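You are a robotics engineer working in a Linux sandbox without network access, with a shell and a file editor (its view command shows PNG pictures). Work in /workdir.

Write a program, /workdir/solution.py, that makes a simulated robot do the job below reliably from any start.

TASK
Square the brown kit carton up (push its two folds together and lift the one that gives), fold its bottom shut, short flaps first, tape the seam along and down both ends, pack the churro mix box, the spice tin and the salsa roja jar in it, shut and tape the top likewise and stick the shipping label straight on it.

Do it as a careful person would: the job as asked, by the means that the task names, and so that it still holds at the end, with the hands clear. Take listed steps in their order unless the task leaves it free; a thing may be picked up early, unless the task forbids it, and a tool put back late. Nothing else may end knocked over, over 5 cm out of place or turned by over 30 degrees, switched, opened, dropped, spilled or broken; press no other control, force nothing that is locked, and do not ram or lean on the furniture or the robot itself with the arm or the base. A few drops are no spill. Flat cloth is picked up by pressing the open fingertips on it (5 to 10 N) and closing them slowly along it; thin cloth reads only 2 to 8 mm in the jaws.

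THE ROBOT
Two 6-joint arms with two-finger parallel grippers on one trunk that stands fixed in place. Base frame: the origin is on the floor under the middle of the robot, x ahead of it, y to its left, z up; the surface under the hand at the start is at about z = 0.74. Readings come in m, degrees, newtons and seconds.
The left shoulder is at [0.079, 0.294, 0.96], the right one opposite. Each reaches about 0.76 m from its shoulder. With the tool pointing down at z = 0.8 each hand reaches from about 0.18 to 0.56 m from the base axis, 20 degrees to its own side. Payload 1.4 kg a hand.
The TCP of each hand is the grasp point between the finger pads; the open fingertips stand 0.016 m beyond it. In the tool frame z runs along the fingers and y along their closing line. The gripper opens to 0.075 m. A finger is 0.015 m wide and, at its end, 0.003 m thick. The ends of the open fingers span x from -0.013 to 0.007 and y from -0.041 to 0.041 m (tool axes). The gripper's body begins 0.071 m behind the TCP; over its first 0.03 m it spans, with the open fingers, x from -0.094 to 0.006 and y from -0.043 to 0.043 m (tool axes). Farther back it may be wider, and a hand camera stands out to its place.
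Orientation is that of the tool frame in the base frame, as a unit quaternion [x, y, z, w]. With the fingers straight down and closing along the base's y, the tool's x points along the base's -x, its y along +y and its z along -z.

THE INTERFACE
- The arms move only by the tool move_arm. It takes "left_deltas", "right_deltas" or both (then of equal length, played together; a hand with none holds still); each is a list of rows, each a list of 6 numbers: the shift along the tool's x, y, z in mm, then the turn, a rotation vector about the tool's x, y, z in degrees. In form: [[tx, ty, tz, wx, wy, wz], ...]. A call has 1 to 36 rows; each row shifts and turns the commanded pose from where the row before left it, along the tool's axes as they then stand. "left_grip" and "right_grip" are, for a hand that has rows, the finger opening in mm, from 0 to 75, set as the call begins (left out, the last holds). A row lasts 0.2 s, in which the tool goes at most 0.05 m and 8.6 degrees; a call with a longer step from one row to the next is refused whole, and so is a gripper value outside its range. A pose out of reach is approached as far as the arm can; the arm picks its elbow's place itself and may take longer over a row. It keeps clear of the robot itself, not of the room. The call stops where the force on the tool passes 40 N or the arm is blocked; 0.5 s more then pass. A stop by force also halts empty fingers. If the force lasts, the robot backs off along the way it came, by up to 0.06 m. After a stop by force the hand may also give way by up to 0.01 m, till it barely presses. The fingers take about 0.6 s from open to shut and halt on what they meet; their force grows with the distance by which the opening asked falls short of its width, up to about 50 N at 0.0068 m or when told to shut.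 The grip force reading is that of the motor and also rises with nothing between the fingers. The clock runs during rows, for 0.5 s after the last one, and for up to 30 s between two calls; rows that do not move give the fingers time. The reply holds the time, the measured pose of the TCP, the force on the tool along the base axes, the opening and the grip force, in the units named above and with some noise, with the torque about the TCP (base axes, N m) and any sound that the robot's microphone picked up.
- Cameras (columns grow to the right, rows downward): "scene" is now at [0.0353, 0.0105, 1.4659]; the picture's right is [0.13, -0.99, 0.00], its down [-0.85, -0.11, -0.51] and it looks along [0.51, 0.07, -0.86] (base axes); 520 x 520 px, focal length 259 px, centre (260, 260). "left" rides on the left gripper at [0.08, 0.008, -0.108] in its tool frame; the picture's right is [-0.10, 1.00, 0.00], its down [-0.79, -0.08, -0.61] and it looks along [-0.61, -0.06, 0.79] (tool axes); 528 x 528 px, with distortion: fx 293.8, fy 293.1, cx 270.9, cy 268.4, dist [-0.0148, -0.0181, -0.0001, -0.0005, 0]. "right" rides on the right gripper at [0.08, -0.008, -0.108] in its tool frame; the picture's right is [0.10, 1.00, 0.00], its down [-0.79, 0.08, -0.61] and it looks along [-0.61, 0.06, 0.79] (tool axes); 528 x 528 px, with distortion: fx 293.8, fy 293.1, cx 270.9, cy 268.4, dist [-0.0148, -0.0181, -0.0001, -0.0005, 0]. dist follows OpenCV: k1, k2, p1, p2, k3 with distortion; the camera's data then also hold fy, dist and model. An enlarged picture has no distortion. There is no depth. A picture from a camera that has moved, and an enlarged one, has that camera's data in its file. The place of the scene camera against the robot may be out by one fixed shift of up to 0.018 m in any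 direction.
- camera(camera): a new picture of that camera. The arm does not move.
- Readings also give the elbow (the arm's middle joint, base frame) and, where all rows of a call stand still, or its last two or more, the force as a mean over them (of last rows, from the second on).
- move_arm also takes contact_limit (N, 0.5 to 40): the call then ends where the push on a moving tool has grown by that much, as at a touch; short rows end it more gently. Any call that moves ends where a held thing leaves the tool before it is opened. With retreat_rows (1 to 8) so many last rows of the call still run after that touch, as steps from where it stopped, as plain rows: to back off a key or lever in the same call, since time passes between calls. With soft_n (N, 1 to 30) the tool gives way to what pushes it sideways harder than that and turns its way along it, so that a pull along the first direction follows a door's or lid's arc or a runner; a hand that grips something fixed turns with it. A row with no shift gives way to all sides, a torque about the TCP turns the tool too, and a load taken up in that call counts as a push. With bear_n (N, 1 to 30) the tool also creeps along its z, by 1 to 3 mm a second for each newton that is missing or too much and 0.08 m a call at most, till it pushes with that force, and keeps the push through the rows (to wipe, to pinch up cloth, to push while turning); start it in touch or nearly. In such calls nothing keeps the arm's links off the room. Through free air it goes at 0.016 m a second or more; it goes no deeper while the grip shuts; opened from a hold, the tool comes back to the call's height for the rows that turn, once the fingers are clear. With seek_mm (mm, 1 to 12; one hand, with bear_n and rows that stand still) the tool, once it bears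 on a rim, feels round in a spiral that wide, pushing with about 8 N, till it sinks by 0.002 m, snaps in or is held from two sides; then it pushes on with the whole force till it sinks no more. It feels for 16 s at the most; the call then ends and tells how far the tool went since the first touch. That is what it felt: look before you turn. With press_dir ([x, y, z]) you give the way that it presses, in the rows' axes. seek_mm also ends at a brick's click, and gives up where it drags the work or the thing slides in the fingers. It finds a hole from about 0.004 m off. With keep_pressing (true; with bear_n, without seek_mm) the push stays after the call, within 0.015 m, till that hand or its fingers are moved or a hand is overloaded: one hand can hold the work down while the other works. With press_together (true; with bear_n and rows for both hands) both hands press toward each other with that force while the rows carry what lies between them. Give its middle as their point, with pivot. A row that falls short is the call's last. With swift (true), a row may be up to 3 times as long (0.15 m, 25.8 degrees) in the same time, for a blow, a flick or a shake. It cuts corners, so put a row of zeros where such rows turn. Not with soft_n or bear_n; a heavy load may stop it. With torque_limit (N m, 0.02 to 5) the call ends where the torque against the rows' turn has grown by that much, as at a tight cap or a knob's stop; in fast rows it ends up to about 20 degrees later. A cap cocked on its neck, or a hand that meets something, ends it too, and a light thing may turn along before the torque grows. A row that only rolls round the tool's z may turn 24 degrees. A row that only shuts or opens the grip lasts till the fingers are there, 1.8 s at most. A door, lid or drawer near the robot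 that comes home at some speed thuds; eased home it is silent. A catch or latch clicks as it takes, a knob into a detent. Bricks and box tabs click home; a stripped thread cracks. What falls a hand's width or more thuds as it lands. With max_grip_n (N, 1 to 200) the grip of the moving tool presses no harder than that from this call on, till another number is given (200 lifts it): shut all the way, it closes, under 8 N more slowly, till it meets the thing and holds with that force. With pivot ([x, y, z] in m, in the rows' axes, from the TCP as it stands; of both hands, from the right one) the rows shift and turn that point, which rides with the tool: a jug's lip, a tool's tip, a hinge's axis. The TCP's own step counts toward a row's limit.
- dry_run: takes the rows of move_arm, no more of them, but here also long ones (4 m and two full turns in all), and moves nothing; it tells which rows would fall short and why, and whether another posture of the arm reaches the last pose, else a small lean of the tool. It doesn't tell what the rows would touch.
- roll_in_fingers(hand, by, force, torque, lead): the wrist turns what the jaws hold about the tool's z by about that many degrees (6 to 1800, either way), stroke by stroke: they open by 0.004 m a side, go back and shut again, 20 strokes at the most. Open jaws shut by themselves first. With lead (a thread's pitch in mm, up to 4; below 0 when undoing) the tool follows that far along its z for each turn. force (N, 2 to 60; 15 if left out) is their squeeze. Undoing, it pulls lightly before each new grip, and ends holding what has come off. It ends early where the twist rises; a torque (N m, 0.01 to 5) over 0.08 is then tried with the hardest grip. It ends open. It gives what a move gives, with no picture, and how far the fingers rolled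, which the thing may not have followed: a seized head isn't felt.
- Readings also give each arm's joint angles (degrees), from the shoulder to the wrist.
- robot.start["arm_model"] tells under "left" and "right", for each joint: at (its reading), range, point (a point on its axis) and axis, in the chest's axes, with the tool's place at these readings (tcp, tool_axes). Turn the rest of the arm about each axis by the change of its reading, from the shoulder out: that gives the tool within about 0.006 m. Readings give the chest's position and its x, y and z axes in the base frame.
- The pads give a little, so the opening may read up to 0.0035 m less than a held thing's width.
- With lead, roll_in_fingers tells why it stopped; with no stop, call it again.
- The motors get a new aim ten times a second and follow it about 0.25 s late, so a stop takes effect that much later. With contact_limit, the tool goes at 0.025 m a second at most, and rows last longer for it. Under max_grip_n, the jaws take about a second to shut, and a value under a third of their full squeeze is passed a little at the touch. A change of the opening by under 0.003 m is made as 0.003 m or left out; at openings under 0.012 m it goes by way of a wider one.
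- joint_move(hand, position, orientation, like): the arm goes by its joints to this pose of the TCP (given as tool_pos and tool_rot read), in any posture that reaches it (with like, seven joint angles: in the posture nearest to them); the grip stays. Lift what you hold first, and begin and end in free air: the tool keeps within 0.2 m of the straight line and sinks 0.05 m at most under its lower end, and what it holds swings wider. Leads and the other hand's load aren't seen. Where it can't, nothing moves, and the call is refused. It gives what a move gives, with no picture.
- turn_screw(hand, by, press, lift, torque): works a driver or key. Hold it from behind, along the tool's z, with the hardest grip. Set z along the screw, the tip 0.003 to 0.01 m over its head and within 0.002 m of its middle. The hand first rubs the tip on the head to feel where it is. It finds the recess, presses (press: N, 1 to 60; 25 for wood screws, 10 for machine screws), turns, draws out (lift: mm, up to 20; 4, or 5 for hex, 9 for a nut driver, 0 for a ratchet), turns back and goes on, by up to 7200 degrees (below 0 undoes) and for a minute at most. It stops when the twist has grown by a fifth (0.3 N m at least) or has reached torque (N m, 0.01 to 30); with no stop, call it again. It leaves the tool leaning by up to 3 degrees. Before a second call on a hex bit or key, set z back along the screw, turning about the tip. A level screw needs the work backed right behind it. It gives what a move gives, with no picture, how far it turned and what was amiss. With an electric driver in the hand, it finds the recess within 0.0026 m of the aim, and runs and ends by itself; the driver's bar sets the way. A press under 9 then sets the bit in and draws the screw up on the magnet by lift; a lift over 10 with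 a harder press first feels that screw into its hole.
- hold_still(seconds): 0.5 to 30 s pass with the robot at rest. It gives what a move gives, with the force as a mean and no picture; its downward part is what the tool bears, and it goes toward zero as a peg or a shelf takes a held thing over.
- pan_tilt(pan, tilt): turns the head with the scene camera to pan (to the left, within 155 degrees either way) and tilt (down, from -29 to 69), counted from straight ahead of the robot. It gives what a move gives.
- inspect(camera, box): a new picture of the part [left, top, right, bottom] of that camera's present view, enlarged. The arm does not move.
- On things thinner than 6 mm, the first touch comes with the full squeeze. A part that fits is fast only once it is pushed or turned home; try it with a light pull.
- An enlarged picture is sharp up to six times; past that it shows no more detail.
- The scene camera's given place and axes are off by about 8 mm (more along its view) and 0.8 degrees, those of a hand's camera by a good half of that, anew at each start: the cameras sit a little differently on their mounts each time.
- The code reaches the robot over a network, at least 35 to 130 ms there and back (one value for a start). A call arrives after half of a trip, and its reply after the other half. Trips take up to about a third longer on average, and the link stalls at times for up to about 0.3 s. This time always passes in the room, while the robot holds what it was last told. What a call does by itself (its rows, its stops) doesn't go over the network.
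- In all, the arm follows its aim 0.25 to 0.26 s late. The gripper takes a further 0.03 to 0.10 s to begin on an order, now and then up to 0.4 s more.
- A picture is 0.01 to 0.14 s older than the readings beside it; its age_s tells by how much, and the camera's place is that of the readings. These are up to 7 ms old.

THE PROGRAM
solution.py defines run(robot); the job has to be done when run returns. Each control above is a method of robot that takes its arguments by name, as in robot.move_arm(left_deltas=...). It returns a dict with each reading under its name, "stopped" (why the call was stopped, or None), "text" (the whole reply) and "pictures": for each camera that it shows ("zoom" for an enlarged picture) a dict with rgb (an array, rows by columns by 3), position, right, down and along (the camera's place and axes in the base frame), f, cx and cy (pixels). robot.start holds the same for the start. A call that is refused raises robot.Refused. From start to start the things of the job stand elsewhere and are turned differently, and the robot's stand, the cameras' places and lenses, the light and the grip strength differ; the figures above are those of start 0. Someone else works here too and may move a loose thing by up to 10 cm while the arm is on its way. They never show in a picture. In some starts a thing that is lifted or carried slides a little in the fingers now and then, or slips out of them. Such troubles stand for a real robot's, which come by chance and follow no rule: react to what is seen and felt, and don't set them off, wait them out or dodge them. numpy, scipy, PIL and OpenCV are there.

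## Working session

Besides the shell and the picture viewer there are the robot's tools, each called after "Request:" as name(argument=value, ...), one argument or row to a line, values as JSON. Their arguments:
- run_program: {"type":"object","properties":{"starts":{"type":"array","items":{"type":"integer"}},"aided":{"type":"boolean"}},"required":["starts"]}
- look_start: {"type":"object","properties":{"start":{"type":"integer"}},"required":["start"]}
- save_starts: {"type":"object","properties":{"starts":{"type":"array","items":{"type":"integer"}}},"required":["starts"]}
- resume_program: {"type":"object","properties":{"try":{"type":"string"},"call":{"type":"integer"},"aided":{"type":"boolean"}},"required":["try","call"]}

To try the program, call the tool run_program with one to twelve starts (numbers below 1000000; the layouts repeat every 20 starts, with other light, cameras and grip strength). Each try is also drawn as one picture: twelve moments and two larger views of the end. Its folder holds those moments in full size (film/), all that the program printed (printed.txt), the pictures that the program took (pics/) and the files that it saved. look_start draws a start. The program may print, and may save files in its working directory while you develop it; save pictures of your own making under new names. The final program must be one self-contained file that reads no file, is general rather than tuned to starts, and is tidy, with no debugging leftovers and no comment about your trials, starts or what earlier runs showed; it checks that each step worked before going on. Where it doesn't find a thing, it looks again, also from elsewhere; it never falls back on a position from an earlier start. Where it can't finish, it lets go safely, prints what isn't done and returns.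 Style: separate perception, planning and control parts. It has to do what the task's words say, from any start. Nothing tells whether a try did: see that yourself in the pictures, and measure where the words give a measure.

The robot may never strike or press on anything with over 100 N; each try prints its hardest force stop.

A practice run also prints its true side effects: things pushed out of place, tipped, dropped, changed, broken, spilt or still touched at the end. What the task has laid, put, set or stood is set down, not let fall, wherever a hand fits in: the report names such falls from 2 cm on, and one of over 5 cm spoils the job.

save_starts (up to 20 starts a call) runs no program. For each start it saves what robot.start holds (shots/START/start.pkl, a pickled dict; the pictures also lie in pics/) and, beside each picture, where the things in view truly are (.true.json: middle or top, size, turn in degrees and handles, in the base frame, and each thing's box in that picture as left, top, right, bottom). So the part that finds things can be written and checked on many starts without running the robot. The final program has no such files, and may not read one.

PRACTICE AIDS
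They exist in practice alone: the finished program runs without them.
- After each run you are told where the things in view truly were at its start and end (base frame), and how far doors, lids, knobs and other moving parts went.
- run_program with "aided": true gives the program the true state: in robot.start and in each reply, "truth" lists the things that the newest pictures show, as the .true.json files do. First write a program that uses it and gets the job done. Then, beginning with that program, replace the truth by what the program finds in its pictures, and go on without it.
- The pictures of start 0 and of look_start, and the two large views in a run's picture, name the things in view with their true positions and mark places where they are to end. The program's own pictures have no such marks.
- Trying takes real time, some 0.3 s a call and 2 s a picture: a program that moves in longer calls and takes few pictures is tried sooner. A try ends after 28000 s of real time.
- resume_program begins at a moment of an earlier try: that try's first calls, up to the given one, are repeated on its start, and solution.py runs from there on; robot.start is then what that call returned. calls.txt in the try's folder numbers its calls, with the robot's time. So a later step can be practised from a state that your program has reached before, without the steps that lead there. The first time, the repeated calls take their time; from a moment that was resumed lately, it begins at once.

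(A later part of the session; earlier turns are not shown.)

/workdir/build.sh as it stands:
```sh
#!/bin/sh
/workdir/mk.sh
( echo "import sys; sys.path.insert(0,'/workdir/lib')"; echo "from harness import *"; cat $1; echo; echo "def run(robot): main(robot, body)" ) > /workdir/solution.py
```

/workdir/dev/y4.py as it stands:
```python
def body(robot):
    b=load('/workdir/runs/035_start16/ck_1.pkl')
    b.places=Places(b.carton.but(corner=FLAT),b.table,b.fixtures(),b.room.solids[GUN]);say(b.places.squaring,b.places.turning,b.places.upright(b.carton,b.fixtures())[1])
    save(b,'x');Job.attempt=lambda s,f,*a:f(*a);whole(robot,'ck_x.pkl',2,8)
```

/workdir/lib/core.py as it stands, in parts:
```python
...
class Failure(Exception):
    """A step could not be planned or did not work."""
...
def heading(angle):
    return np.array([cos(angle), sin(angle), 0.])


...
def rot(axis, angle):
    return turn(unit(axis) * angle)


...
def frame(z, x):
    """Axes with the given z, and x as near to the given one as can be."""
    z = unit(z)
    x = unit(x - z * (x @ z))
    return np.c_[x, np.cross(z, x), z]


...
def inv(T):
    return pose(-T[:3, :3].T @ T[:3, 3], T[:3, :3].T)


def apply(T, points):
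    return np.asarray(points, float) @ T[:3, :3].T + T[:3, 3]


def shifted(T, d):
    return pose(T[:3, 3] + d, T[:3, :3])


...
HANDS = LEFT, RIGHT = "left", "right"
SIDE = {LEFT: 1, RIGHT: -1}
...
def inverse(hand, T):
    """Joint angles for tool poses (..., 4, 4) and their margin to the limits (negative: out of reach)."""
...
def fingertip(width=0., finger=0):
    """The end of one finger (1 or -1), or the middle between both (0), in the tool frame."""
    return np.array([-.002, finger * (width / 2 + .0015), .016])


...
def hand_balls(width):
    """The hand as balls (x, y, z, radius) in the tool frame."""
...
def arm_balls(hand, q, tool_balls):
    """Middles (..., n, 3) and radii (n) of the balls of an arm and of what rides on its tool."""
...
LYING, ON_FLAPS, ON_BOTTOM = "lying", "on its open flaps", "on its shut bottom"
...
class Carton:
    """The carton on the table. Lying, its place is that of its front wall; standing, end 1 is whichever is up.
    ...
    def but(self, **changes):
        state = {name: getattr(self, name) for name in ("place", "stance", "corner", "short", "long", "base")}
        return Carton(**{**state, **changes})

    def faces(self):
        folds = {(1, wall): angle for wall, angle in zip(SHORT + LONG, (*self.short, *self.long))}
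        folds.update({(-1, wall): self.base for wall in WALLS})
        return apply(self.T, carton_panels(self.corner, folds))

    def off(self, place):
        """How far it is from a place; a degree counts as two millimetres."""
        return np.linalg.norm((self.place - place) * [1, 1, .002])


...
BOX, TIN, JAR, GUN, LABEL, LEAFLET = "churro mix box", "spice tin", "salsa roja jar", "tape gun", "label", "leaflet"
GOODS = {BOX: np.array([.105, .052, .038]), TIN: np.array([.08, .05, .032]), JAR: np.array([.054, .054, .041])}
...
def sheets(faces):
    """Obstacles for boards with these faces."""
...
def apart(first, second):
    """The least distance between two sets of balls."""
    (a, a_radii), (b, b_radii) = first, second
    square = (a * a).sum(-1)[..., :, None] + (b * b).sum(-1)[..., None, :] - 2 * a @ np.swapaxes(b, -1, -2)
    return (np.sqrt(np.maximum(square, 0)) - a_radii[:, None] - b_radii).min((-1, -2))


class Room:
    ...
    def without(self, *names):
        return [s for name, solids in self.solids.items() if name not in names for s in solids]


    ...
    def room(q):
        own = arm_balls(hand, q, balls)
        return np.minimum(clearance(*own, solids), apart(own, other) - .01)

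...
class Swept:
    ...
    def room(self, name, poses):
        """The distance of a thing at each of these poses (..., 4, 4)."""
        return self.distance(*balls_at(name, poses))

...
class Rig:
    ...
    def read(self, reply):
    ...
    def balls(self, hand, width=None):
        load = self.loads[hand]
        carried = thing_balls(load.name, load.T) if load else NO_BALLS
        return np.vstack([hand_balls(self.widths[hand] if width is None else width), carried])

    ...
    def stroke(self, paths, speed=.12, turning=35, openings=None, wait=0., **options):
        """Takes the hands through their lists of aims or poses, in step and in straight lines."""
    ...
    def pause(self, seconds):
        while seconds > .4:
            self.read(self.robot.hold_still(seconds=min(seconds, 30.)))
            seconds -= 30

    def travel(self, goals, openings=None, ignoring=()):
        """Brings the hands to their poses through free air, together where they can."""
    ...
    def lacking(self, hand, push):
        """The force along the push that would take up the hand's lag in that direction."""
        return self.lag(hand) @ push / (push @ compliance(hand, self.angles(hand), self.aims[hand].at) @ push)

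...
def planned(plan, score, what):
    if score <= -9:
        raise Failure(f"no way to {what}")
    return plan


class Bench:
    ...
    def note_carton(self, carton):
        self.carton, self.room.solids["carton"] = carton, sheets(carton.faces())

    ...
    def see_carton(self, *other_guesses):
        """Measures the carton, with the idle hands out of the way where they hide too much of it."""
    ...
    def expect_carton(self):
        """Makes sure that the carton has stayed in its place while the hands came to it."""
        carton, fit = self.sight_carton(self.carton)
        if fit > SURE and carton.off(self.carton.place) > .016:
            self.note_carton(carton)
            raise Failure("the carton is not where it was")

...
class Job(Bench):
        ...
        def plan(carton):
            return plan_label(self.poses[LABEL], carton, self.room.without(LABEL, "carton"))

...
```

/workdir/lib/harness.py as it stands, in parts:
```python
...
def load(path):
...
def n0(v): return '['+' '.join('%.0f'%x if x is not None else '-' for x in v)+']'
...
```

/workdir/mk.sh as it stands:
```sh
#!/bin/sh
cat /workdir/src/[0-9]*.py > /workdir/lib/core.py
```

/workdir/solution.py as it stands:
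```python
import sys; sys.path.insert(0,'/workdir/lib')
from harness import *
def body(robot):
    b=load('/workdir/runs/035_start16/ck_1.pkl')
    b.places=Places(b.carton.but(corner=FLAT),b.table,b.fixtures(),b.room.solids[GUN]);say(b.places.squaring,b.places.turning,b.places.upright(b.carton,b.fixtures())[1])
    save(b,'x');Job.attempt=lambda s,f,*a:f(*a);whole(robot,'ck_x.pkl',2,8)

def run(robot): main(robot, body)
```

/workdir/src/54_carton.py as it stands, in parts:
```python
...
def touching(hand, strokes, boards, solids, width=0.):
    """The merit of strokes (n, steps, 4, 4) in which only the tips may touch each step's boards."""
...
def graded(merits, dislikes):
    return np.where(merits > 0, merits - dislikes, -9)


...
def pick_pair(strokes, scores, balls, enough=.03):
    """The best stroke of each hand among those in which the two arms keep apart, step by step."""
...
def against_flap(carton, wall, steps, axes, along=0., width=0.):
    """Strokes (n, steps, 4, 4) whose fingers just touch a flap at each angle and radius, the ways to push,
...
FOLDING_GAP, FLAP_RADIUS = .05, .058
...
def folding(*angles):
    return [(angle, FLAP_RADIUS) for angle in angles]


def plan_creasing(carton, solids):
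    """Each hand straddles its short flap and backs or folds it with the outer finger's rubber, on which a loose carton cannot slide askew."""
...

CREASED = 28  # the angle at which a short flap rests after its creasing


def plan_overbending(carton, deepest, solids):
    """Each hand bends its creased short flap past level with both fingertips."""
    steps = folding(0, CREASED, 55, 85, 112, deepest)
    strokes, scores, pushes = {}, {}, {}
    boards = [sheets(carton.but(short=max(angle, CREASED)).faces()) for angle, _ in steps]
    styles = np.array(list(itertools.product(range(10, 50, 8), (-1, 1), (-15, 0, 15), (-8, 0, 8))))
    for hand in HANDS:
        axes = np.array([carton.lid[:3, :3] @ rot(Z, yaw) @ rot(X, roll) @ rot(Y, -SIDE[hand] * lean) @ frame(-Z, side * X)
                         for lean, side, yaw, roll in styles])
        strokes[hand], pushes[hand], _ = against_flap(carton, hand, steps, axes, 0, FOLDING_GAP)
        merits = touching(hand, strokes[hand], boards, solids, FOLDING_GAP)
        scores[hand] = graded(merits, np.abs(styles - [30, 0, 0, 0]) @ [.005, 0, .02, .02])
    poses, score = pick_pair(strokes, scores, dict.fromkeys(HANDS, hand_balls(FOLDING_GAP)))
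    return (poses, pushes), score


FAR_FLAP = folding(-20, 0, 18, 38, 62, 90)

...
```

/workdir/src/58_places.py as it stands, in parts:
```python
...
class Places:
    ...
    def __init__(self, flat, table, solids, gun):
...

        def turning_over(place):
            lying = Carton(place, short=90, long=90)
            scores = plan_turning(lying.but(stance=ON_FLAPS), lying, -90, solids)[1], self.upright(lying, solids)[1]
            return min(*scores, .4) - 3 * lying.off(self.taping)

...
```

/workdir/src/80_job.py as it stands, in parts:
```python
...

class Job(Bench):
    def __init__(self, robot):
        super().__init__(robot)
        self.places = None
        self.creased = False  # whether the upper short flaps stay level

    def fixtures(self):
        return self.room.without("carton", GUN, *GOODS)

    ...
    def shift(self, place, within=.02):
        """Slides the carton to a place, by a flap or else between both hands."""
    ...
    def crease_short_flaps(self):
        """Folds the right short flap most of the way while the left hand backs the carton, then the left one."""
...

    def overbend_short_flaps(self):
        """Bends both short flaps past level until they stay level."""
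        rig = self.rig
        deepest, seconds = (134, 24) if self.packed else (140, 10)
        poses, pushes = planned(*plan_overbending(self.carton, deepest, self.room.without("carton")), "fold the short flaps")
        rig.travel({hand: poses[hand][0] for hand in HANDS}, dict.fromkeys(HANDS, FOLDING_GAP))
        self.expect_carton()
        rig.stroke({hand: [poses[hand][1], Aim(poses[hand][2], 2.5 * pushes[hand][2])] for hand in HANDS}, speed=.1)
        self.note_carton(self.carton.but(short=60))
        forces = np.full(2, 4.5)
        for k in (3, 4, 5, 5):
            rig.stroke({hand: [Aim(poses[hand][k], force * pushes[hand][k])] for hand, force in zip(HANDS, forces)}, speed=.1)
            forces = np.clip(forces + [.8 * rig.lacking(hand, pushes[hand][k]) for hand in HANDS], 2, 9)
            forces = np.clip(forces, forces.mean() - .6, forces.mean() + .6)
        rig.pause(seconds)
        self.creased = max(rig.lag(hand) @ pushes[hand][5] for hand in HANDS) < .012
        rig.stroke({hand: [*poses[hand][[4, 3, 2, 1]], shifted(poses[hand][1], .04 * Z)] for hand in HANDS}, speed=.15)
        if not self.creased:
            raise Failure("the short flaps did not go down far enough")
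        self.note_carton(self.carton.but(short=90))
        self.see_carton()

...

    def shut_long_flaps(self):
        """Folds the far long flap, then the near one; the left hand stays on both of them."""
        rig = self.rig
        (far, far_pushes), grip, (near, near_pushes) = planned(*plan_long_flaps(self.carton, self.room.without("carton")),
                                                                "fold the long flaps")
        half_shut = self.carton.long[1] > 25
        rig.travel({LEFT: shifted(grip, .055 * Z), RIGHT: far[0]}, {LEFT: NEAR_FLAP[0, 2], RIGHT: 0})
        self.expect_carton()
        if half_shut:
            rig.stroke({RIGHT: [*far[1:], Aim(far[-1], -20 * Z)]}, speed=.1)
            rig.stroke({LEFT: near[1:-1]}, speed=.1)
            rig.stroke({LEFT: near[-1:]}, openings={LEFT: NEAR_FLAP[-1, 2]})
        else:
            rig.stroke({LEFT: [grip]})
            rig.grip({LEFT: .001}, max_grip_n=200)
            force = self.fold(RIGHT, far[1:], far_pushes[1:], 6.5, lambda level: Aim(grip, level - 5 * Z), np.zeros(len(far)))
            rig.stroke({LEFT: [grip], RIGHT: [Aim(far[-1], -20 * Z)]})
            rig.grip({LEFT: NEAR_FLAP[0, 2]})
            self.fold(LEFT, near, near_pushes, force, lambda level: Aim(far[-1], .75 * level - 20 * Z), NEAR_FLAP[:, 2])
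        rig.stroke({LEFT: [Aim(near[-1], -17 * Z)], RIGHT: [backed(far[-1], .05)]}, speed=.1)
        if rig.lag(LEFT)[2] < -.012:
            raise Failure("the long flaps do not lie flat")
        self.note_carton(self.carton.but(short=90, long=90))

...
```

```bash
cd /workdir; python - <<'E'
import re
p='src/54_carton.py';s=open(p).read()
old=s[s.index('def plan_overbending'):s.index('FAR_FLAP = ')]
new='''def plan_overbending(carton, deepest, solids):
    """Each hand bends its creased short flap far past level with both fingertips, their straight edges toward it."""
    steps = folding(0, CREASED, 55, 85, 108, 128, deepest)
    strokes, scores, pushes = {}, {}, {}
    boards = [sheets(carton.but(short=max(angle, CREASED)).faces()) for angle, _ in steps]
    styles = np.array(list(itertools.product(range(4, 40, 6), (-15, 0, 15), (-8, 0, 8))))
    for hand in HANDS:
        axes = np.array([carton.lid[:3, :3] @ rot(Z, yaw) @ rot(X, roll) @ rot(Y, -SIDE[hand] * lean) @ frame(-Z, -SIDE[hand] * X)
                         for lean, yaw, roll in styles])
        strokes[hand], pushes[hand], off = against_flap(carton, hand, steps, axes, 0, FOLDING_GAP)
        merits = touching(hand, strokes[hand], boards, solids, FOLDING_GAP)
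        scores[hand] = graded(merits, np.abs(styles - [25, 0, 0]) @ [.005, .02, .02] + 30 * np.maximum(off[:, -1] - .008, 0))
    poses, score = pick_pair(strokes, scores, dict.fromkeys(HANDS, hand_balls(FOLDING_GAP)))
    return (poses, pushes), score


'''
s=s.replace(old,new);open(p,'w').write(s)
E
./mk.sh; cat > dev/t1.py <<'E'
import sys;sys.path.insert(0,'/workdir/lib')
from harness import *
b,_,_=pickle.load(open('runs/043_start16/ck_2.pkl','rb'))
c=b.carton.but(place=(.45,-.03,-78),short=30)
(poses,pushes),s=plan_overbending(c,150,b.room.without('carton'))
for h in HANDS:
    print(h,s)
    for T in poses[h]:
        L=inv(c.lid)@T;print(' tip',n0(apply(L,fingertip())*1e3),'z',L[:3,2],'x',L[:3,0])
sol=b.room.without('carton',GUN,*GOODS)[:1]
for st in (ON_FLAPS,ON_BOTTOM):
  for yaw in (-95,-82,-70):
    print(st,yaw)
    for x in (.36,.41,.46): print('  ',x,np.array([plan_overbending(Carton((x,y,yaw),st),150,sol)[1] for y in (-.2,-.165,-.1,-.04,0)]).round(2))
E
python dev/t1.py; cat src/56_packing.py | sed -n 1,75p
```

```text
left -0.5008457486475983
 tip [-130 -0 54] z [ 0.54  -0.145 -0.829] x [-0.801  0.215 -0.559]
 tip [-94 -0 54] z [ 0.54  -0.145 -0.829] x [-0.801  0.215 -0.559]
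 tip [-67 0 36] z [ 0.54  -0.145 -0.829] x [-0.801  0.215 -0.559]
 tip [-53 -0 9] z [ 0.54  -0.145 -0.829] x [-0.801  0.215 -0.559]
 tip [-51 -0 -11] z [ 0.54  -0.145 -0.829] x [-0.801  0.215 -0.559]
 tip [-55 0 -28] z [ 0.54  -0.145 -0.829] x [-0.801  0.215 -0.559]
 tip [-60 0 -42] z [ 0.54  -0.145 -0.829] x [-0.801  0.215 -0.559]
right -0.5008457486475983
 tip [130 0 54] z [-0.54   0.145 -0.829] x [ 0.801 -0.215 -0.559]
 tip [94 0 54] z [-0.54   0.145 -0.829] x [ 0.801 -0.215 -0.559]
 tip [67 -0 36] z [-0.54   0.145 -0.829] x [ 0.801 -0.215 -0.559]
 tip [53 -0 9] z [-0.54   0.145 -0.829] x [ 0.801 -0.215 -0.559]
 tip [51 -0 -11] z [-0.54   0.145 -0.829] x [ 0.801 -0.215 -0.559]
 tip [55 0 -28] z [-0.54   0.145 -0.829] x [ 0.801 -0.215 -0.559]
 tip [60 -0 -42] z [-0.54   0.145 -0.829] x [ 0.801 -0.215 -0.559]
on its open flaps -95
   0.36 [-0.63 -0.61 -0.61 -0.61 -0.61]
   0.41 [-0.82 -0.57 -0.61 -0.61 -0.61]
   0.46 [-9.   -0.78 -0.57 -0.61 -0.61]
on its open flaps -82
   0.36 [-0.99 -0.66 -0.61 -0.61 -0.61]
   0.41 [-0.97 -0.68 -0.64 -0.61 -0.61]
   0.46 [-9.   -0.97 -0.64 -0.64 -0.64]
on its open flaps -70
   0.36 [-9.   -0.99 -0.72 -0.64 -0.61]
   0.41 [-1.41 -1.06 -0.99 -0.7  -0.64]
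   0.46 [-9.   -9.   -1.   -0.99 -0.99]
on its shut bottom -95
   0.36 [-0.61 -0.61 -0.61 -0.61 -0.61]
   0.41 [-0.57 -0.61 -0.61 -0.61 -0.61]
   0.46 [-0.68 -0.61 -0.61 -0.61 -0.61]
on its shut bottom -82
   0.36 [-0.64 -0.61 -0.61 -0.61 -0.61]
   0.41 [-0.64 -0.61 -0.61 -0.61 -0.61]
   0.46 [-0.57 -0.57 -0.61 -0.61 -0.61]
on its shut bottom -70
   0.36 [-0.83 -0.64 -0.61 -0.61 -0.61]
   0.41 [-0.77 -0.64 -0.61 -0.61 -0.61]
   0.46 [-1.02 -0.99 -0.64 -0.64 -0.64]


# ======================================================================================
# Planning: packing and labelling
# ======================================================================================

FLOOR = 2 * BOARD + .004  # the height at which goods are let go

# The least and the most x, y, yaw, roll and pitch at which each of the goods is let go, in the carton's plan.
SLOTS = {BOX: ((-.032, .028, 175, -22, -4), (-.024, .036, 185, 0, 9)),
         TIN: ((.04, -.04, 170, 0, -4), (.065, -.03, 195, 22, 9)),
         JAR: ((.05, .026, 150, -22, -4), (.07, .04, 210, 0, 9))}


def improve(score, values, low, high, rounds=5, count=30):
    """A random search from each row of values on; gives the best values and their scores."""
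    random = np.random.default_rng(0)
    for k in range(rounds):
        steps = random.normal(0, .4 * .6 ** k, (len(values), count, len(low))) * np.subtract(high, low)
        steps[:, 0] = 0
        trials = np.clip(values[:, None] + steps, low, high)
        scores = score(trials)
        values = trials[np.arange(len(values)), scores.argmax(1)]
    return values, scores.max(1)


def symmetries(name):
    return np.array([planar(0, 0, yaw, 0) for yaw in range(0, 360, 30 if name == JAR else 180)])


def in_carton(carton, name, values, height):
    """Poses of one of the goods for values (..., 5) as in SLOTS, with its lowest edge at the height."""
    T = np.zeros(values.shape[:-1] + (4, 4))
    T[..., :3, :3] = Rotation.from_euler("ZXY", values[..., 2:].reshape(-1, 3), degrees=True).as_matrix().reshape(T[..., :3, :3].shape)
    T[..., :2, 3], T[..., 2, 3], T[..., 3, 3] = values[..., :2], height + np.abs(T[..., 2, :3]) @ GOODS[name] / 2, 1
    return carton.ground @ T


def resting_in(name, T):
    """Where in the carton's plan a thing comes to lie that is let go at the pose T."""
    return planar(T[0, 3], T[1, 3] - .025 * T[1, 2], azimuth(T[:3, 0]), 2 * BOARD + GOODS[name][2] / 2)


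def packing_room(carton, name, poses, grips, beside):
    """How much room the left hand and the thing have; touching other goods matters less than touching the carton."""
    faces = carton.faces()
    boards = sheets(np.concatenate([faces[:4], faces[5::2]]))
    q, margin = inverse(LEFT, poses @ grips)
    hand = arm_balls(LEFT, q, hand_balls(gripped_width(name) + .008))
    outline = np.unique(SHAPES[name][0].reshape(-1, 3).round(4), axis=0)
    thing = outline @ np.swapaxes(poses[..., :3, :3], -1, -2) + poses[..., None, :3, 3]
    soft = np.minimum(clearance(thing, 0, boards + beside), clearance(*hand, beside))
    return np.minimum(np.minimum(clearance(*hand, boards), soft + .005), (margin - 4) / 300)


def plan_packing_grasps(carton, name, beside):
    """The best grasps on one of the goods, and the room that each leaves in the carton."""
    reach = (GOODS[name][0] - GOODS[name][1]) / 2 * .95
    grips = np.array([pose([x, 0, GOODS[name][2] / 2 - .02 + .016 * cos(lean)], frame(-Z, X) @ rot(Y, lean))
                      for lean in range(-45, 10, 9) for x in sorted({-reach, 0, reach})])
    low, high = SLOTS[name]
    rooms = improve(lambda v: packing_room(carton, name, in_carton(carton, name, v, FLOOR), grips[:, None], beside),
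                    np.tile(np.mean(SLOTS[name], 0), (len(grips), 1)), low, high)[1]
    best = [k for k in np.argsort(-rooms)[:3 if name == JAR else 6] if rooms[k] > min(.004, rooms.max() - .002)]
    return grips[best], rooms[best]


def packing_picks(name, poses, grips, rooms, solids):
    """Scores (poses, symmetries, grips) for picking one of the goods up with each packing grasp."""
    turned = symmetries(name)[:, None] @ grips
    picks = handling(LEFT, poses, turned.reshape(-1, 4, 4), solids).reshape(len(poses), len(turned), -1)
    return graded(np.minimum(picks, .4), -100 * rooms)


def plan_packing_way(carton, name, grip, beside):
```

```bash
cd /workdir; python - <<'E'
import re
p='src/54_carton.py';s=open(p).read()
old=s[s.index('def plan_overbending'):s.index('FAR_FLAP = ')]
new='''def plan_overbending(carton, deepest, solids):
    """Each hand bends its creased short flap far past level with its shut fingers."""
    steps = folding(0, CREASED, 55, 85, 108, 128, deepest)
    strokes, scores, pushes = {}, {}, {}
    boards = [sheets(carton.but(short=max(angle, CREASED)).faces()) for angle, _ in steps]
    styles = np.array(list(itertools.product(range(0, 30, 5), (-20, -10, 0, 10, 20), (-25, -12, 0, 12, 25), (-90, 90))))
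    for hand in HANDS:
        axes = np.array([carton.lid[:3, :3] @ rot(X, roll) @ rot(Y, -SIDE[hand] * lean) @ frame(-Z, heading(side + yaw))
                         for lean, yaw, roll, side in styles])
        strokes[hand], pushes[hand], off = against_flap(carton, hand, steps, axes)
        merits = touching(hand, strokes[hand], boards, solids)
        scores[hand] = graded(merits, np.abs(styles - [15, 0, 0, 0]) @ [.005, .005, .008, 0] + 60 * np.maximum(off[:, -1] - .006, 0))
    poses, score = pick_pair(strokes, scores, dict.fromkeys(HANDS, hand_balls(0)))
    return (poses, pushes), score


'''
s=s.replace(old,new);open(p,'w').write(s)
E
./mk.sh; time python dev/t1.py
```

```text
left -0.3564845631145983
 tip [-122 0 54] z [ 0.342  0.195 -0.919] x [-0.321 -0.895 -0.31 ]
 tip [-89 -0 51] z [ 0.342  0.195 -0.919] x [-0.321 -0.895 -0.31 ]
 tip [-65 0 34] z [ 0.342  0.195 -0.919] x [-0.321 -0.895 -0.31 ]
 tip [-53 -0 7] z [ 0.342  0.195 -0.919] x [-0.321 -0.895 -0.31 ]
 tip [-52 -0 -14] z [ 0.342  0.195 -0.919] x [-0.321 -0.895 -0.31 ]
 tip [-59 0 -32] z [ 0.342  0.195 -0.919] x [-0.321 -0.895 -0.31 ]
 tip [-67 0 -46] z [ 0.342  0.195 -0.919] x [-0.321 -0.895 -0.31 ]
right -0.3564845631145983
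 tip [123 0 54] z [-0.259  0.201 -0.945] x [ 0.33  -0.901 -0.282]
 tip [89 0 51] z [-0.259  0.201 -0.945] x [ 0.33  -0.901 -0.282]
 tip [65 0 34] z [-0.259  0.201 -0.945] x [ 0.33  -0.901 -0.282]
 tip [53 0 7] z [-0.259  0.201 -0.945] x [ 0.33  -0.901 -0.282]
 tip [52 0 -14] z [-0.259  0.201 -0.945] x [ 0.33  -0.901 -0.282]
 tip [59 0 -33] z [-0.259  0.201 -0.945] x [ 0.33  -0.901 -0.282]
 tip [72 0 -49] z [-0.259  0.201 -0.945] x [ 0.33  -0.901 -0.282]
on its open flaps -95
   0.36 [-0.52 -0.52 -0.52 -0.52 -0.52]
   0.41 [-0.76 -0.72 -0.52 -0.52 -0.52]
   0.46 [-9.   -0.76 -0.72 -0.52 -0.52]
on its open flaps -82
   0.36 [-0.52 -0.52 -0.52 -0.52 -0.52]
   0.41 [-0.72 -0.52 -0.52 -0.52 -0.52]
   0.46 [-0.76 -0.76 -0.52 -0.52 -0.52]
on its open flaps -70
   0.36 [-0.52 -0.52 -0.52 -0.52 -0.52]
   0.41 [-0.96 -0.52 -0.52 -0.52 -0.52]
   0.46 [-1.01 -0.96 -0.76 -0.76 -0.76]
on its shut bottom -95
   0.36 [-0.52 -0.52 -0.52 -0.52 -0.52]
   0.41 [-0.52 -0.52 -0.52 -0.52 -0.52]
   0.46 [-0.76 -0.72 -0.52 -0.52 -0.52]
on its shut bottom -82
   0.36 [-0.52 -0.52 -0.52 -0.52 -0.52]
   0.41 [-0.52 -0.52 -0.52 -0.52 -0.52]
   0.46 [-0.72 -0.52 -0.52 -0.52 -0.52]
on its shut bottom -70
   0.36 [-0.52 -0.52 -0.52 -0.52 -0.52]
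   0.41 [-0.52 -0.52 -0.52 -0.52 -0.52]
   0.46 [-0.72 -0.52 -0.52 -0.52 -0.52]
real	0m22.685s
user	0m22.076s
sys	0m0.597s
```

```bash
cd /workdir; cat > dev/t2.py <<'E'
import sys;sys.path.insert(0,'/workdir/lib')
from harness import *
import core
b,_,_=pickle.load(open('runs/043_start16/ck_2.pkl','rb'))
c=b.carton.but(place=(.42,-.1,-82),short=30)
sol=b.room.without('carton',GUN,*GOODS)[:1]
pp=core.pick_pair
def spy(strokes,scores,balls,*a):
    print({h:scores[h].max().round(2) for h in HANDS});out=pp(strokes,scores,balls,*a)
    if out[0]:
        B={h:arm_balls(h,inverse(h,out[0][h])[0],balls[h]) for h in HANDS};print(apart(B[LEFT],B[RIGHT]))
        d=np.linalg.norm(B[LEFT][0][3][:,None]-B[RIGHT][0][3][None],axis=-1)-B[LEFT][1][:,None]-B[RIGHT][1];print(np.unravel_index(d.argmin(),d.shape),len(d))
    return out
core.pick_pair=spy
for d in (135,142,150): print(d,plan_overbending(c,d,sol)[1])
E
python dev/t2.py; grep -n "def merit" -A16 src/*.py | cut -c1-200; grep -n "def apart" -A8 src/*.py| cut -c1-200
```

```text
{'left': np.float64(-0.18), 'right': np.float64(0.1)}
[0.188 0.124 0.079 0.054 0.053 0.065 0.072]
(np.int64(34), np.int64(33)) 60
135 -0.036979490303972185
{'left': np.float64(-0.18), 'right': np.float64(-0.14)}
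[0.173 0.105 0.059 0.034 0.033 0.046 0.062]
(np.int64(34), np.int64(35)) 60
142 -0.15680810614793983
{'left': np.float64(-0.55), 'right': np.float64(-0.16)}
[0.173 0.105 0.059 0.034 0.033 0.046 0.068]
(np.int64(34), np.int64(35)) 60
150 -0.35648456311458787
src/50_room.py:102:def merit(hand, strokes, balls, solids, enough=.02):
src/50_room.py-103-    """For strokes (n, steps, 4, 4): positive where all steps are in reach and clear, 1 where they amply are."""
src/50_room.py-104-    strokes = np.asarray(strokes)
src/50_room.py-105-    result = np.minimum((inverse(hand, strokes)[1].min(-1) - 3) / 12, 1)
src/50_room.py-106-    for part in np.array_split(np.flatnonzero(result > 0), 1 + len(result) * strokes.shape[1] // 2000):
src/50_room.py-107-        if len(part):
src/50_room.py-108-            result[part] = np.minimum(result[part], ease(hand, strokes[part], balls, solids)[1].min(-1) / enough)
src/50_room.py-109-    return result
src/50_room.py-110-
src/50_room.py-111-
src/50_room.py-112-def joint_line(hand, a, b, step=.02):
src/50_room.py-113-    """Joint angles from a to b, so close that no part of the arm jumps farther than the step."""
src/50_room.py-114-    travel = np.radians(np.abs(b - a)) @ [.5, .5, .4, .28, .22, .14]
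src/50_room.py-115-    return np.linspace(a, b, 2 + int(travel / step))
src/50_room.py-116-
src/50_room.py-117-
src/50_room.py-118-def find_route(hand, start, goal, balls, solids, other, known=(), ample=.025):
src/50_room.py:76:def apart(first, second):
src/50_room.py-77-    """The least distance between two sets of balls."""
src/50_room.py-78-    (a, a_radii), (b, b_radii) = first, second
src/50_room.py-79-    square = (a * a).sum(-1)[..., :, None] + (b * b).sum(-1)[..., None, :] - 2 * a @ np.swapaxes(b, -1, -2)
src/50_room.py-80-    return (np.sqrt(np.maximum(square, 0)) - a_radii[:, None] - b_radii).min((-1, -2))
src/50_room.py-81-
src/50_room.py-82-
src/50_room.py-83-class Room:
src/50_room.py-84-    """The obstacles by name."""
```

```bash
cd /workdir; python - <<'E'
import re
p='src/54_carton.py';s=open(p).read()
old=s[s.index('def plan_overbending'):s.index('FAR_FLAP = ')]
new='''def plan_overbending(carton, deepest, solids):
    """Each hand bends its creased short flap far past level with its shut fingers, which may lie along it at last."""
    steps = [(0, .058), (CREASED, .058), (58, .056), (85, .052), (108, .052), (128, .055), (deepest, .058)]
    strokes, scores, pushes = {}, {}, {}
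    boards = [sheets(carton.but(short=max(angle, CREASED)).faces()) for angle, _ in steps[:-2]]
    boards += 2 * [sheets(carton.faces()[[0, 2, 5, 9]])]
    styles = np.array(list(itertools.product(range(0, 24, 4), (-20, -10, 0, 10, 20), (-25, -12, 0, 12, 25), (-90, 90))))
    for hand in HANDS:
        axes = np.array([carton.lid[:3, :3] @ rot(X, roll) @ rot(Y, -SIDE[hand] * lean) @ frame(-Z, heading(side + yaw))
                         for lean, yaw, roll, side in styles])
        strokes[hand], pushes[hand], off = against_flap(carton, hand, steps, axes)
        merits = touching(hand, strokes[hand], boards, solids)
        scores[hand] = graded(merits, np.abs(styles - [8, 0, 0, 0]) @ [.01, .005, .008, 0] + 60 * np.maximum(off[:, -1] - .004, 0))
    poses, score = pick_pair(strokes, scores, dict.fromkeys(HANDS, hand_balls(0)), .02)
    return (poses, pushes), score


'''
s=s.replace(old,new);open(p,'w').write(s)
E
./mk.sh; python dev/t2.py; python dev/t1.py
```

```text
{'left': np.float64(-0.36), 'right': np.float64(-0.05)}
[0.182 0.117 0.073 0.06  0.058 0.063 0.066]
(np.int64(34), np.int64(35)) 60
135 -0.20514819365453318
{'left': np.float64(-0.37), 'right': np.float64(-0.05)}
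[0.182 0.117 0.073 0.06  0.058 0.063 0.075]
(np.int64(34), np.int64(35)) 60
142 -0.2101071561215706
{'left': np.float64(-0.77), 'right': np.float64(-0.27)}
[0.168 0.1   0.053 0.04  0.039 0.045 0.063]
(np.int64(34), np.int64(35)) 60
150 -0.5166126299448863
left -0.5166126299448737
 tip [-122 0 54] z [ 0.342  0.195 -0.919] x [-0.321 -0.895 -0.31 ]
 tip [-89 -0 51] z [ 0.342  0.195 -0.919] x [-0.321 -0.895 -0.31 ]
 tip [-65 -0 30] z [ 0.342  0.195 -0.919] x [-0.321 -0.895 -0.31 ]
 tip [-59 -0 7] z [ 0.342  0.195 -0.919] x [-0.321 -0.895 -0.31 ]
 tip [-58 0 -12] z [ 0.342  0.195 -0.919] x [-0.321 -0.895 -0.31 ]
 tip [-61 -0 -30] z [ 0.342  0.195 -0.919] x [-0.321 -0.895 -0.31 ]
 tip [-67 0 -46] z [ 0.342  0.195 -0.919] x [-0.321 -0.895 -0.31 ]
right -0.5166126299448737
 tip [123 0 54] z [-0.208  0.203 -0.957] x [ 0.335 -0.904 -0.265]
 tip [89 0 51] z [-0.208  0.203 -0.957] x [ 0.335 -0.904 -0.265]
 tip [65 -0 30] z [-0.208  0.203 -0.957] x [ 0.335 -0.904 -0.265]
 tip [59 0 6] z [-0.208  0.203 -0.957] x [ 0.335 -0.904 -0.265]
 tip [58 0 -13] z [-0.208  0.203 -0.957] x [ 0.335 -0.904 -0.265]
 tip [61 0 -31] z [-0.208  0.203 -0.957] x [ 0.335 -0.904 -0.265]
 tip [73 0 -49] z [-0.208  0.203 -0.957] x [ 0.335 -0.904 -0.265]
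on its open flaps -95
   0.36 [-0.57 -0.4  -0.4  -0.4  -0.4 ]
   0.41 [-0.65 -0.65 -0.4  -0.4  -0.4 ]
   0.46 [-9.   -0.65 -0.65 -0.4  -0.4 ]
on its open flaps -82
   0.36 [-0.4 -0.4 -0.4 -0.4 -0.4]
   0.41 [-0.65 -0.4  -0.4  -0.4  -0.4 ]
   0.46 [-9.   -0.65 -0.4  -0.4  -0.4 ]
on its open flaps -70
   0.36 [-0.4 -0.4 -0.4 -0.4 -0.4]
   0.41 [-0.57 -0.4  -0.4  -0.4  -0.4 ]
   0.46 [-9.   -0.89 -0.65 -0.65 -0.65]
on its shut bottom -95
   0.36 [-0.4 -0.4 -0.4 -0.4 -0.4]
   0.41 [-0.57 -0.4  -0.4  -0.4  -0.4 ]
   0.46 [-0.65 -0.65 -0.4  -0.4  -0.4 ]
on its shut bottom -82
   0.36 [-0.4 -0.4 -0.4 -0.4 -0.4]
   0.41 [-0.4 -0.4 -0.4 -0.4 -0.4]
   0.46 [-0.65 -0.57 -0.4  -0.4  -0.4 ]
on its shut bottom -70
   0.36 [-0.4 -0.4 -0.4 -0.4 -0.4]
   0.41 [-0.4 -0.4 -0.4 -0.4 -0.4]
   0.46 [-0.65 -0.4  -0.4  -0.4  -0.4 ]
```

```bash
cd /workdir; python - <<'E'
import re
p='src/54_carton.py';s=open(p).read()
old=s[s.index('def plan_overbending'):s.index('FAR_FLAP = ')]
new='''def plan_overbending(carton, deepest, solids):
    """Each hand bends its creased short flap far past level with its shut fingers, which may lie along it at last."""
    steps = [(0, .058), (CREASED, .058), (58, .056), (85, .052), (108, .052), (128, .055), (deepest, .058)]
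    boards = [sheets(carton.but(short=max(angle, CREASED)).faces()) for angle, _ in steps[:-2]]
    boards += 2 * [sheets(carton.faces()[[0, 2, 5, 9]])]
    styles = np.array(list(itertools.product(range(0, 24, 4), (-20, -10, 0, 10, 20), (-20, -10, 0, 10, 20))))
    plans = []
    for side in (-1, 1):
        strokes, scores, pushes = {}, {}, {}
        for hand in HANDS:
            axes = np.array([carton.lid[:3, :3] @ rot(X, roll) @ rot(Y, -SIDE[hand] * lean) @ frame(-Z, heading(90 * side + yaw))
                             for lean, yaw, roll in styles])
            strokes[hand], pushes[hand], off = against_flap(carton, hand, steps, axes, .025 * side)
            merits = touching(hand, strokes[hand], boards, solids)
            scores[hand] = graded(merits, np.abs(styles - [8, 0, 0]) @ [.01, .005, .008] + 60 * np.maximum(off[:, -1] - .004, 0))
        poses, score = pick_pair(strokes, scores, dict.fromkeys(HANDS, hand_balls(0)), .02)
        plans.append(((poses, pushes), score))
    return max(plans, key=lambda plan: plan[1])


'''
s=s.replace(old,new);open(p,'w').write(s)
E
./mk.sh; python dev/t2.py; python dev/t1.py; grep -n "short" dev/x2.py | cut -c1-220 | head
```

```text
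{'left': np.float64(0.58), 'right': np.float64(0.45)}
[0.189 0.13  0.084 0.071 0.071 0.078 0.081]
(np.int64(36), np.int64(35)) 60
{'left': np.float64(-0.02), 'right': np.float64(-9.0)}
135 0.5136471871649286
{'left': np.float64(0.28), 'right': np.float64(0.54)}
[0.19  0.126 0.079 0.067 0.066 0.072 0.084]
(np.int64(34), np.int64(35)) 60
{'left': np.float64(-0.04), 'right': np.float64(-9.0)}
142 0.41045796931255185
{'left': np.float64(0.07), 'right': np.float64(0.27)}
[0.17  0.102 0.055 0.043 0.042 0.048 0.068]
(np.int64(34), np.int64(35)) 60
{'left': np.float64(-0.06), 'right': np.float64(-9.0)}
150 0.1697577884619912
left 0.16975778846200995
 tip [-123 -25 54] z [ 0.276 -0.    -0.961] x [-0.329 -0.94  -0.094]
 tip [-89 -25 51] z [ 0.276 -0.    -0.961] x [-0.329 -0.94  -0.094]
 tip [-65 -25 30] z [ 0.276 -0.    -0.961] x [-0.329 -0.94  -0.094]
 tip [-59 -25 6] z [ 0.276 -0.    -0.961] x [-0.329 -0.94  -0.094]
 tip [-59 -25 -13] z [ 0.276 -0.    -0.961] x [-0.329 -0.94  -0.094]
 tip [-62 -25 -31] z [ 0.276 -0.    -0.961] x [-0.329 -0.94  -0.094]
 tip [-72 -25 -49] z [ 0.276 -0.    -0.961] x [-0.329 -0.94  -0.094]
right 0.16975778846200995
 tip [123 -25 54] z [-0.276  0.167 -0.947] x [ 0.329 -0.909 -0.256]
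 tip [89 -25 51] z [-0.276  0.167 -0.947] x [ 0.329 -0.909 -0.256]
 tip [65 -25 30] z [-0.276  0.167 -0.947] x [ 0.329 -0.909 -0.256]
 tip [59 -25 6] z [-0.276  0.167 -0.947] x [ 0.329 -0.909 -0.256]
 tip [58 -25 -13] z [-0.276  0.167 -0.947] x [ 0.329 -0.909 -0.256]
 tip [61 -25 -31] z [-0.276  0.167 -0.947] x [ 0.329 -0.909 -0.256]
 tip [71 -25 -48] z [-0.276  0.167 -0.947] x [ 0.329 -0.909 -0.256]
on its open flaps -95
   0.36 [0.07 0.12 0.15 0.15 0.15]
   0.41 [-0.72  0.07  0.07  0.1   0.14]
   0.46 [-9.   -9.    0.    0.03  0.02]
on its open flaps -82
   0.36 [0.06 0.14 0.17 0.15 0.15]
   0.41 [-0.26  0.02  0.04  0.07  0.08]
   0.46 [-9.   -0.85 -0.03  0.02  0.04]
on its open flaps -70
   0.36 [0.08 0.08 0.11 0.07 0.07]
   0.41 [-0.23 -0.01  0.04  0.07  0.07]
   0.46 [-9.   -0.7  -0.42 -0.15 -9.  ]
on its shut bottom -95
   0.36 [0.15 0.17 0.15 0.15 0.15]
   0.41 [0.07 0.12 0.15 0.15 0.15]
   0.46 [-9.   -0.12  0.12  0.17  0.17]
on its shut bottom -82
   0.36 [0.17 0.17 0.17 0.15 0.15]
   0.41 [0.12 0.15 0.17 0.15 0.15]
   0.46 [-0.19  0.07  0.17  0.17  0.17]
on its shut bottom -70
   0.36 [0.17 0.17 0.17 0.17 0.15]
   0.41 [0.15 0.17 0.17 0.17 0.17]
   0.46 [-0.08  0.06  0.11  0.07  0.07]
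9:        s2=max(plan_folding(goal.but(short=90),w,(-20,20,55,90),b.fixtures())[2] for w in (LONG,LONG[::-1]))
19:    f,push,s=plan_folding(c,SHORT,angles,b.room.without('carton'));say('short',s)
28:    b.note_carton(c.but(short=85.));fit=b.see_carton(corner=4,short=15);c=b.carton;say('seen',fit,c.place,c.corner,c.short);snap(b,c.lid[:3,3]);save(b,'short')
31:        c=c.but(short=90);plans={w:plan_folding(c,w,angles,b.room.without('carton')) for w in (LONG,LONG[::-1])};walls=max(plans,key=lambda w:plans[w][2]);f,push,s=plans[walls];say('long',walls,s)
40:    b.note_carton(c.but(short=90,long=90));rig.travel({LEFT:shifted(arc[0],.05*Z)},{LEFT:.045})
```

```bash
cd /workdir; python - <<'E'
import re
p='src/54_carton.py';s=open(p).read()
old=s[s.index('    plans = []\n    for side in (-1, 1):\n        strokes, scores, pushes'):s.index('FAR_FLAP = ')]
new='''    strokes, scores, pushes = {}, {}, {}
    for hand in HANDS:
        axes = np.array([carton.lid[:3, :3] @ rot(X, roll) @ rot(Y, -SIDE[hand] * lean) @ frame(-Z, heading(yaw - 90))
                         for lean, yaw, roll in styles])
        strokes[hand], pushes[hand], off = against_flap(carton, hand, steps, axes, -.025)
        merits = touching(hand, strokes[hand], boards, solids)
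        scores[hand] = graded(merits, np.abs(styles - [8, 0, 0]) @ [.01, .005, .008] + 60 * np.maximum(off[:, -1] - .004, 0))
    poses, score = pick_pair(strokes, scores, dict.fromkeys(HANDS, hand_balls(0)), .02)
    return (poses, pushes), score


'''
s=s.replace(old,new);open(p,'w').write(s)
p='src/80_job.py';s=open(p).read()
old=s[s.index('    def overbend_short_flaps'):s.index('    def shut_long_flaps')]
new='''    def overbend_short_flaps(self, deepest):
        """Bends both short flaps far past level, since they spring back by two fifths."""
        rig = self.rig
        poses, pushes = planned(*plan_overbending(self.carton, deepest, self.room.without("carton")), "fold the short flaps")
        rig.travel({hand: poses[hand][0] for hand in HANDS}, dict.fromkeys(HANDS, 0))
        self.expect_carton()
        rig.stroke({hand: [poses[hand][1], Aim(poses[hand][2], 1.5 * pushes[hand][2])] for hand in HANDS}, speed=.1)
        self.note_carton(self.carton.but(short=60))
        forces = np.full(2, 4.5)
        for k in (3, 4, 5, 6, 6):
            rig.stroke({hand: [Aim(poses[hand][k], force * pushes[hand][k])] for hand, force in zip(HANDS, forces)}, speed=.1)
            forces = np.clip(forces + [.8 * rig.lacking(hand, pushes[hand][k]) for hand in HANDS], 2, 9)
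            forces = np.clip(forces, forces.mean() - .6, forces.mean() + .6)
        rig.pause(8)
        rig.stroke({hand: [*poses[hand][[5, 4, 3, 2, 1]], shifted(poses[hand][1], .04 * Z)] for hand in HANDS}, speed=.15)
        self.note_carton(self.carton.but(short=85))
        self.see_carton(self.carton.but(short=60))

    def fold_short_flaps(self):
        def score(place):
            carton, solids = self.carton.but(place=place), self.room.without("carton")
            return min(plan_creasing(carton, solids)[1], plan_overbending(carton, deepest, solids)[1])

        deepest = DEEPEST
        if score(self.carton.place) < -.3:
            self.shift(max(self.places.folding, key=score))
        if self.carton.short.min() < 15:
            self.crease_short_flaps()
        self.overbend_short_flaps(deepest)
        self.creased = self.carton.short.min() > 72
        if not self.creased:
            raise Failure("the short flaps do not stay down")

'''
s=s.replace(old,new);s=s.replace("class Job(Bench):","DEEPEST = 134\n\n\nclass Job(Bench):");open(p,'w').write(s)
p='src/58_places.py';s=open(p).read()
s=s.replace("        def turning_over(place):","        self.folding = [self.taping, self.taping + [0, .07, -3], self.packing]\n\n        def turning_over(place):");open(p,'w').write(s)
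p='src/54_carton.py';s=open(p).read()
s=s.replace("CREASED = 28 ","CREASED = 38 ").replace("steps = [(0, .058), (CREASED, .058), (58, .056)","steps = [(0, .058), (30, .058), (58, .056)");open(p,'w').write(s)
E
./build.sh dev/y4.py
```

```text
(no output)
```

Request:
resume_program(
  try="035_start16",
  call=53,
  aided=true,
)

```text
start 16: the program ran to its end; ended at 196 s after 82 calls; force stops 0; side effects: none; picture: runs/044_start16/film.png
truly, at the start (base frame, m): brown kit carton middle [0.528, -0.083, 0.742], turned -94.0 degrees; churro mix box middle [0.439, 0.095, 0.759], turned 136.0 degrees; brown kit carton inside top [0.483, -0.08, 0.818], turned -94.0 degrees; spice tin middle [0.568, 0.252, 0.756], turned -12.0 degrees; salsa roja jar middle [0.424, 0.303, 0.76], turned 141.0 degrees; shipping label middle [0.665, 0.175, 0.815], turned -90.0 degrees; brown kit carton front bottom flap middle [0.439, -0.077, 0.742], turned to 0.0 degrees (shut 90.0, open 0.0); brown kit carton left bottom flap middle [0.445, -0.042, 0.748], turned to 0.0 degrees (shut 90.0, open 0.0); brown kit carton back bottom flap middle [0.429, -0.226, 0.751], turned to 0.0 degrees (shut 90.0, open 0.0); brown kit carton left wall middle [0.53, -0.048, 0.748], turned to 2.0 degrees (shut 90.0, open 0.0); brown kit carton back wall middle [0.518, -0.232, 0.751], turned to 178.0 degrees (shut 90.0, open 0.0); brown kit carton left top flap middle [0.615, -0.053, 0.748], turned to 0.0 degrees (shut 90.0, open 0.0); brown kit carton front top flap middle [0.616, -0.089, 0.742], turned to 0.0 degrees (shut 90.0, open 0.0); brown kit carton back top flap middle [0.606, -0.238, 0.751], turned to 0.0 degrees (shut 90.0, open 0.0); folded teal t-shirt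 middle [0.576, 0.738, 0.791], turned -90.0 degrees
truly, at the end (base frame, m): brown kit carton middle [0.399, -0.168, 0.866], turned -63.0 degrees; brown kit carton inside top [0.467, -0.133, 0.911], turned -63.0 degrees; salsa roja jar middle [0.424, 0.303, 0.76], turned 141.0 degrees; brown kit carton front bottom flap middle [0.398, -0.168, 0.955], turned to -1.4 degrees (shut 90.0, open 0.0); brown kit carton right bottom flap middle [0.503, -0.2, 0.919], turned to 80.6 degrees (shut 90.0, open 0.0); brown kit carton left bottom flap middle [0.433, -0.069, 0.92], turned to 79.8 degrees (shut 90.0, open 0.0); brown kit carton back bottom flap middle [0.538, -0.101, 0.955], turned to -1.4 degrees (shut 90.0, open 0.0); brown kit carton right wall middle [0.519, -0.234, 0.866], turned to 88.3 degrees (shut 90.0, open 0.0); brown kit carton left wall middle [0.417, -0.035, 0.866], turned to 88.3 degrees (shut 90.0, open 0.0); brown kit carton back wall middle [0.537, -0.102, 0.866], turned to 91.7 degrees (shut 90.0, open 0.0); brown kit carton front top flap middle [0.398, -0.168, 0.778], turned to -0.4 degrees (shut 90.0, open 0.0); brown kit carton right top flap middle [0.519, -0.234, 0.782], turned to 0.0 degrees (shut 90.0, open 0.0); brown kit carton left top flap middle [0.417, -0.036, 0.782], turned to 1.2 degrees (shut 90.0, open 0.0); brown kit carton back top flap middle [0.536, -0.102, 0.778], turned to 1.4 degrees (shut 90.0, open 0.0); red tape gun middle [0.539, -0.427, 0.769], turned 59.0 degrees
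truly, parts that move: brown kit carton front bottom flap turns from 90 (shut) to 0 (open) degrees: 0 at the start, -4.8 to 0.1 on the way, -1.4 at the end; brown kit carton left bottom flap turns from 90 (shut) to 0 (open) degrees: 0 at the start, 0 to 133.5 on the way, 79.8 at the end; brown kit carton back bottom flap turns from 90 (shut) to 0 (open) degrees: 0 at the start, -10.3 to 3.9 on the way, -1.4 at the end; brown kit carton left wall turns from 90 (shut) to 0 (open) degrees: 2 at the start, 2 to 89.8 on the way, 88.3 at the end; brown kit carton back wall turns from 90 (shut) to 0 (open) degrees: 178 at the start, 90.2 to 178 on the way, 91.7 at the end; brown kit carton left top flap turns from 90 (shut) to 0 (open) degrees: 0 at the start, 0 to 1.2 on the way, 1.2 at the end; brown kit carton front top flap turns from 90 (shut) to 0 (open) degrees: 0 at the start, -0.4 to 1 on the way, -0.4 at the end; brown kit carton back top flap turns from 90 (shut) to 0 (open) degrees: 0 at the start, 0 to 1.8 on the way, 1.4 at the end
```

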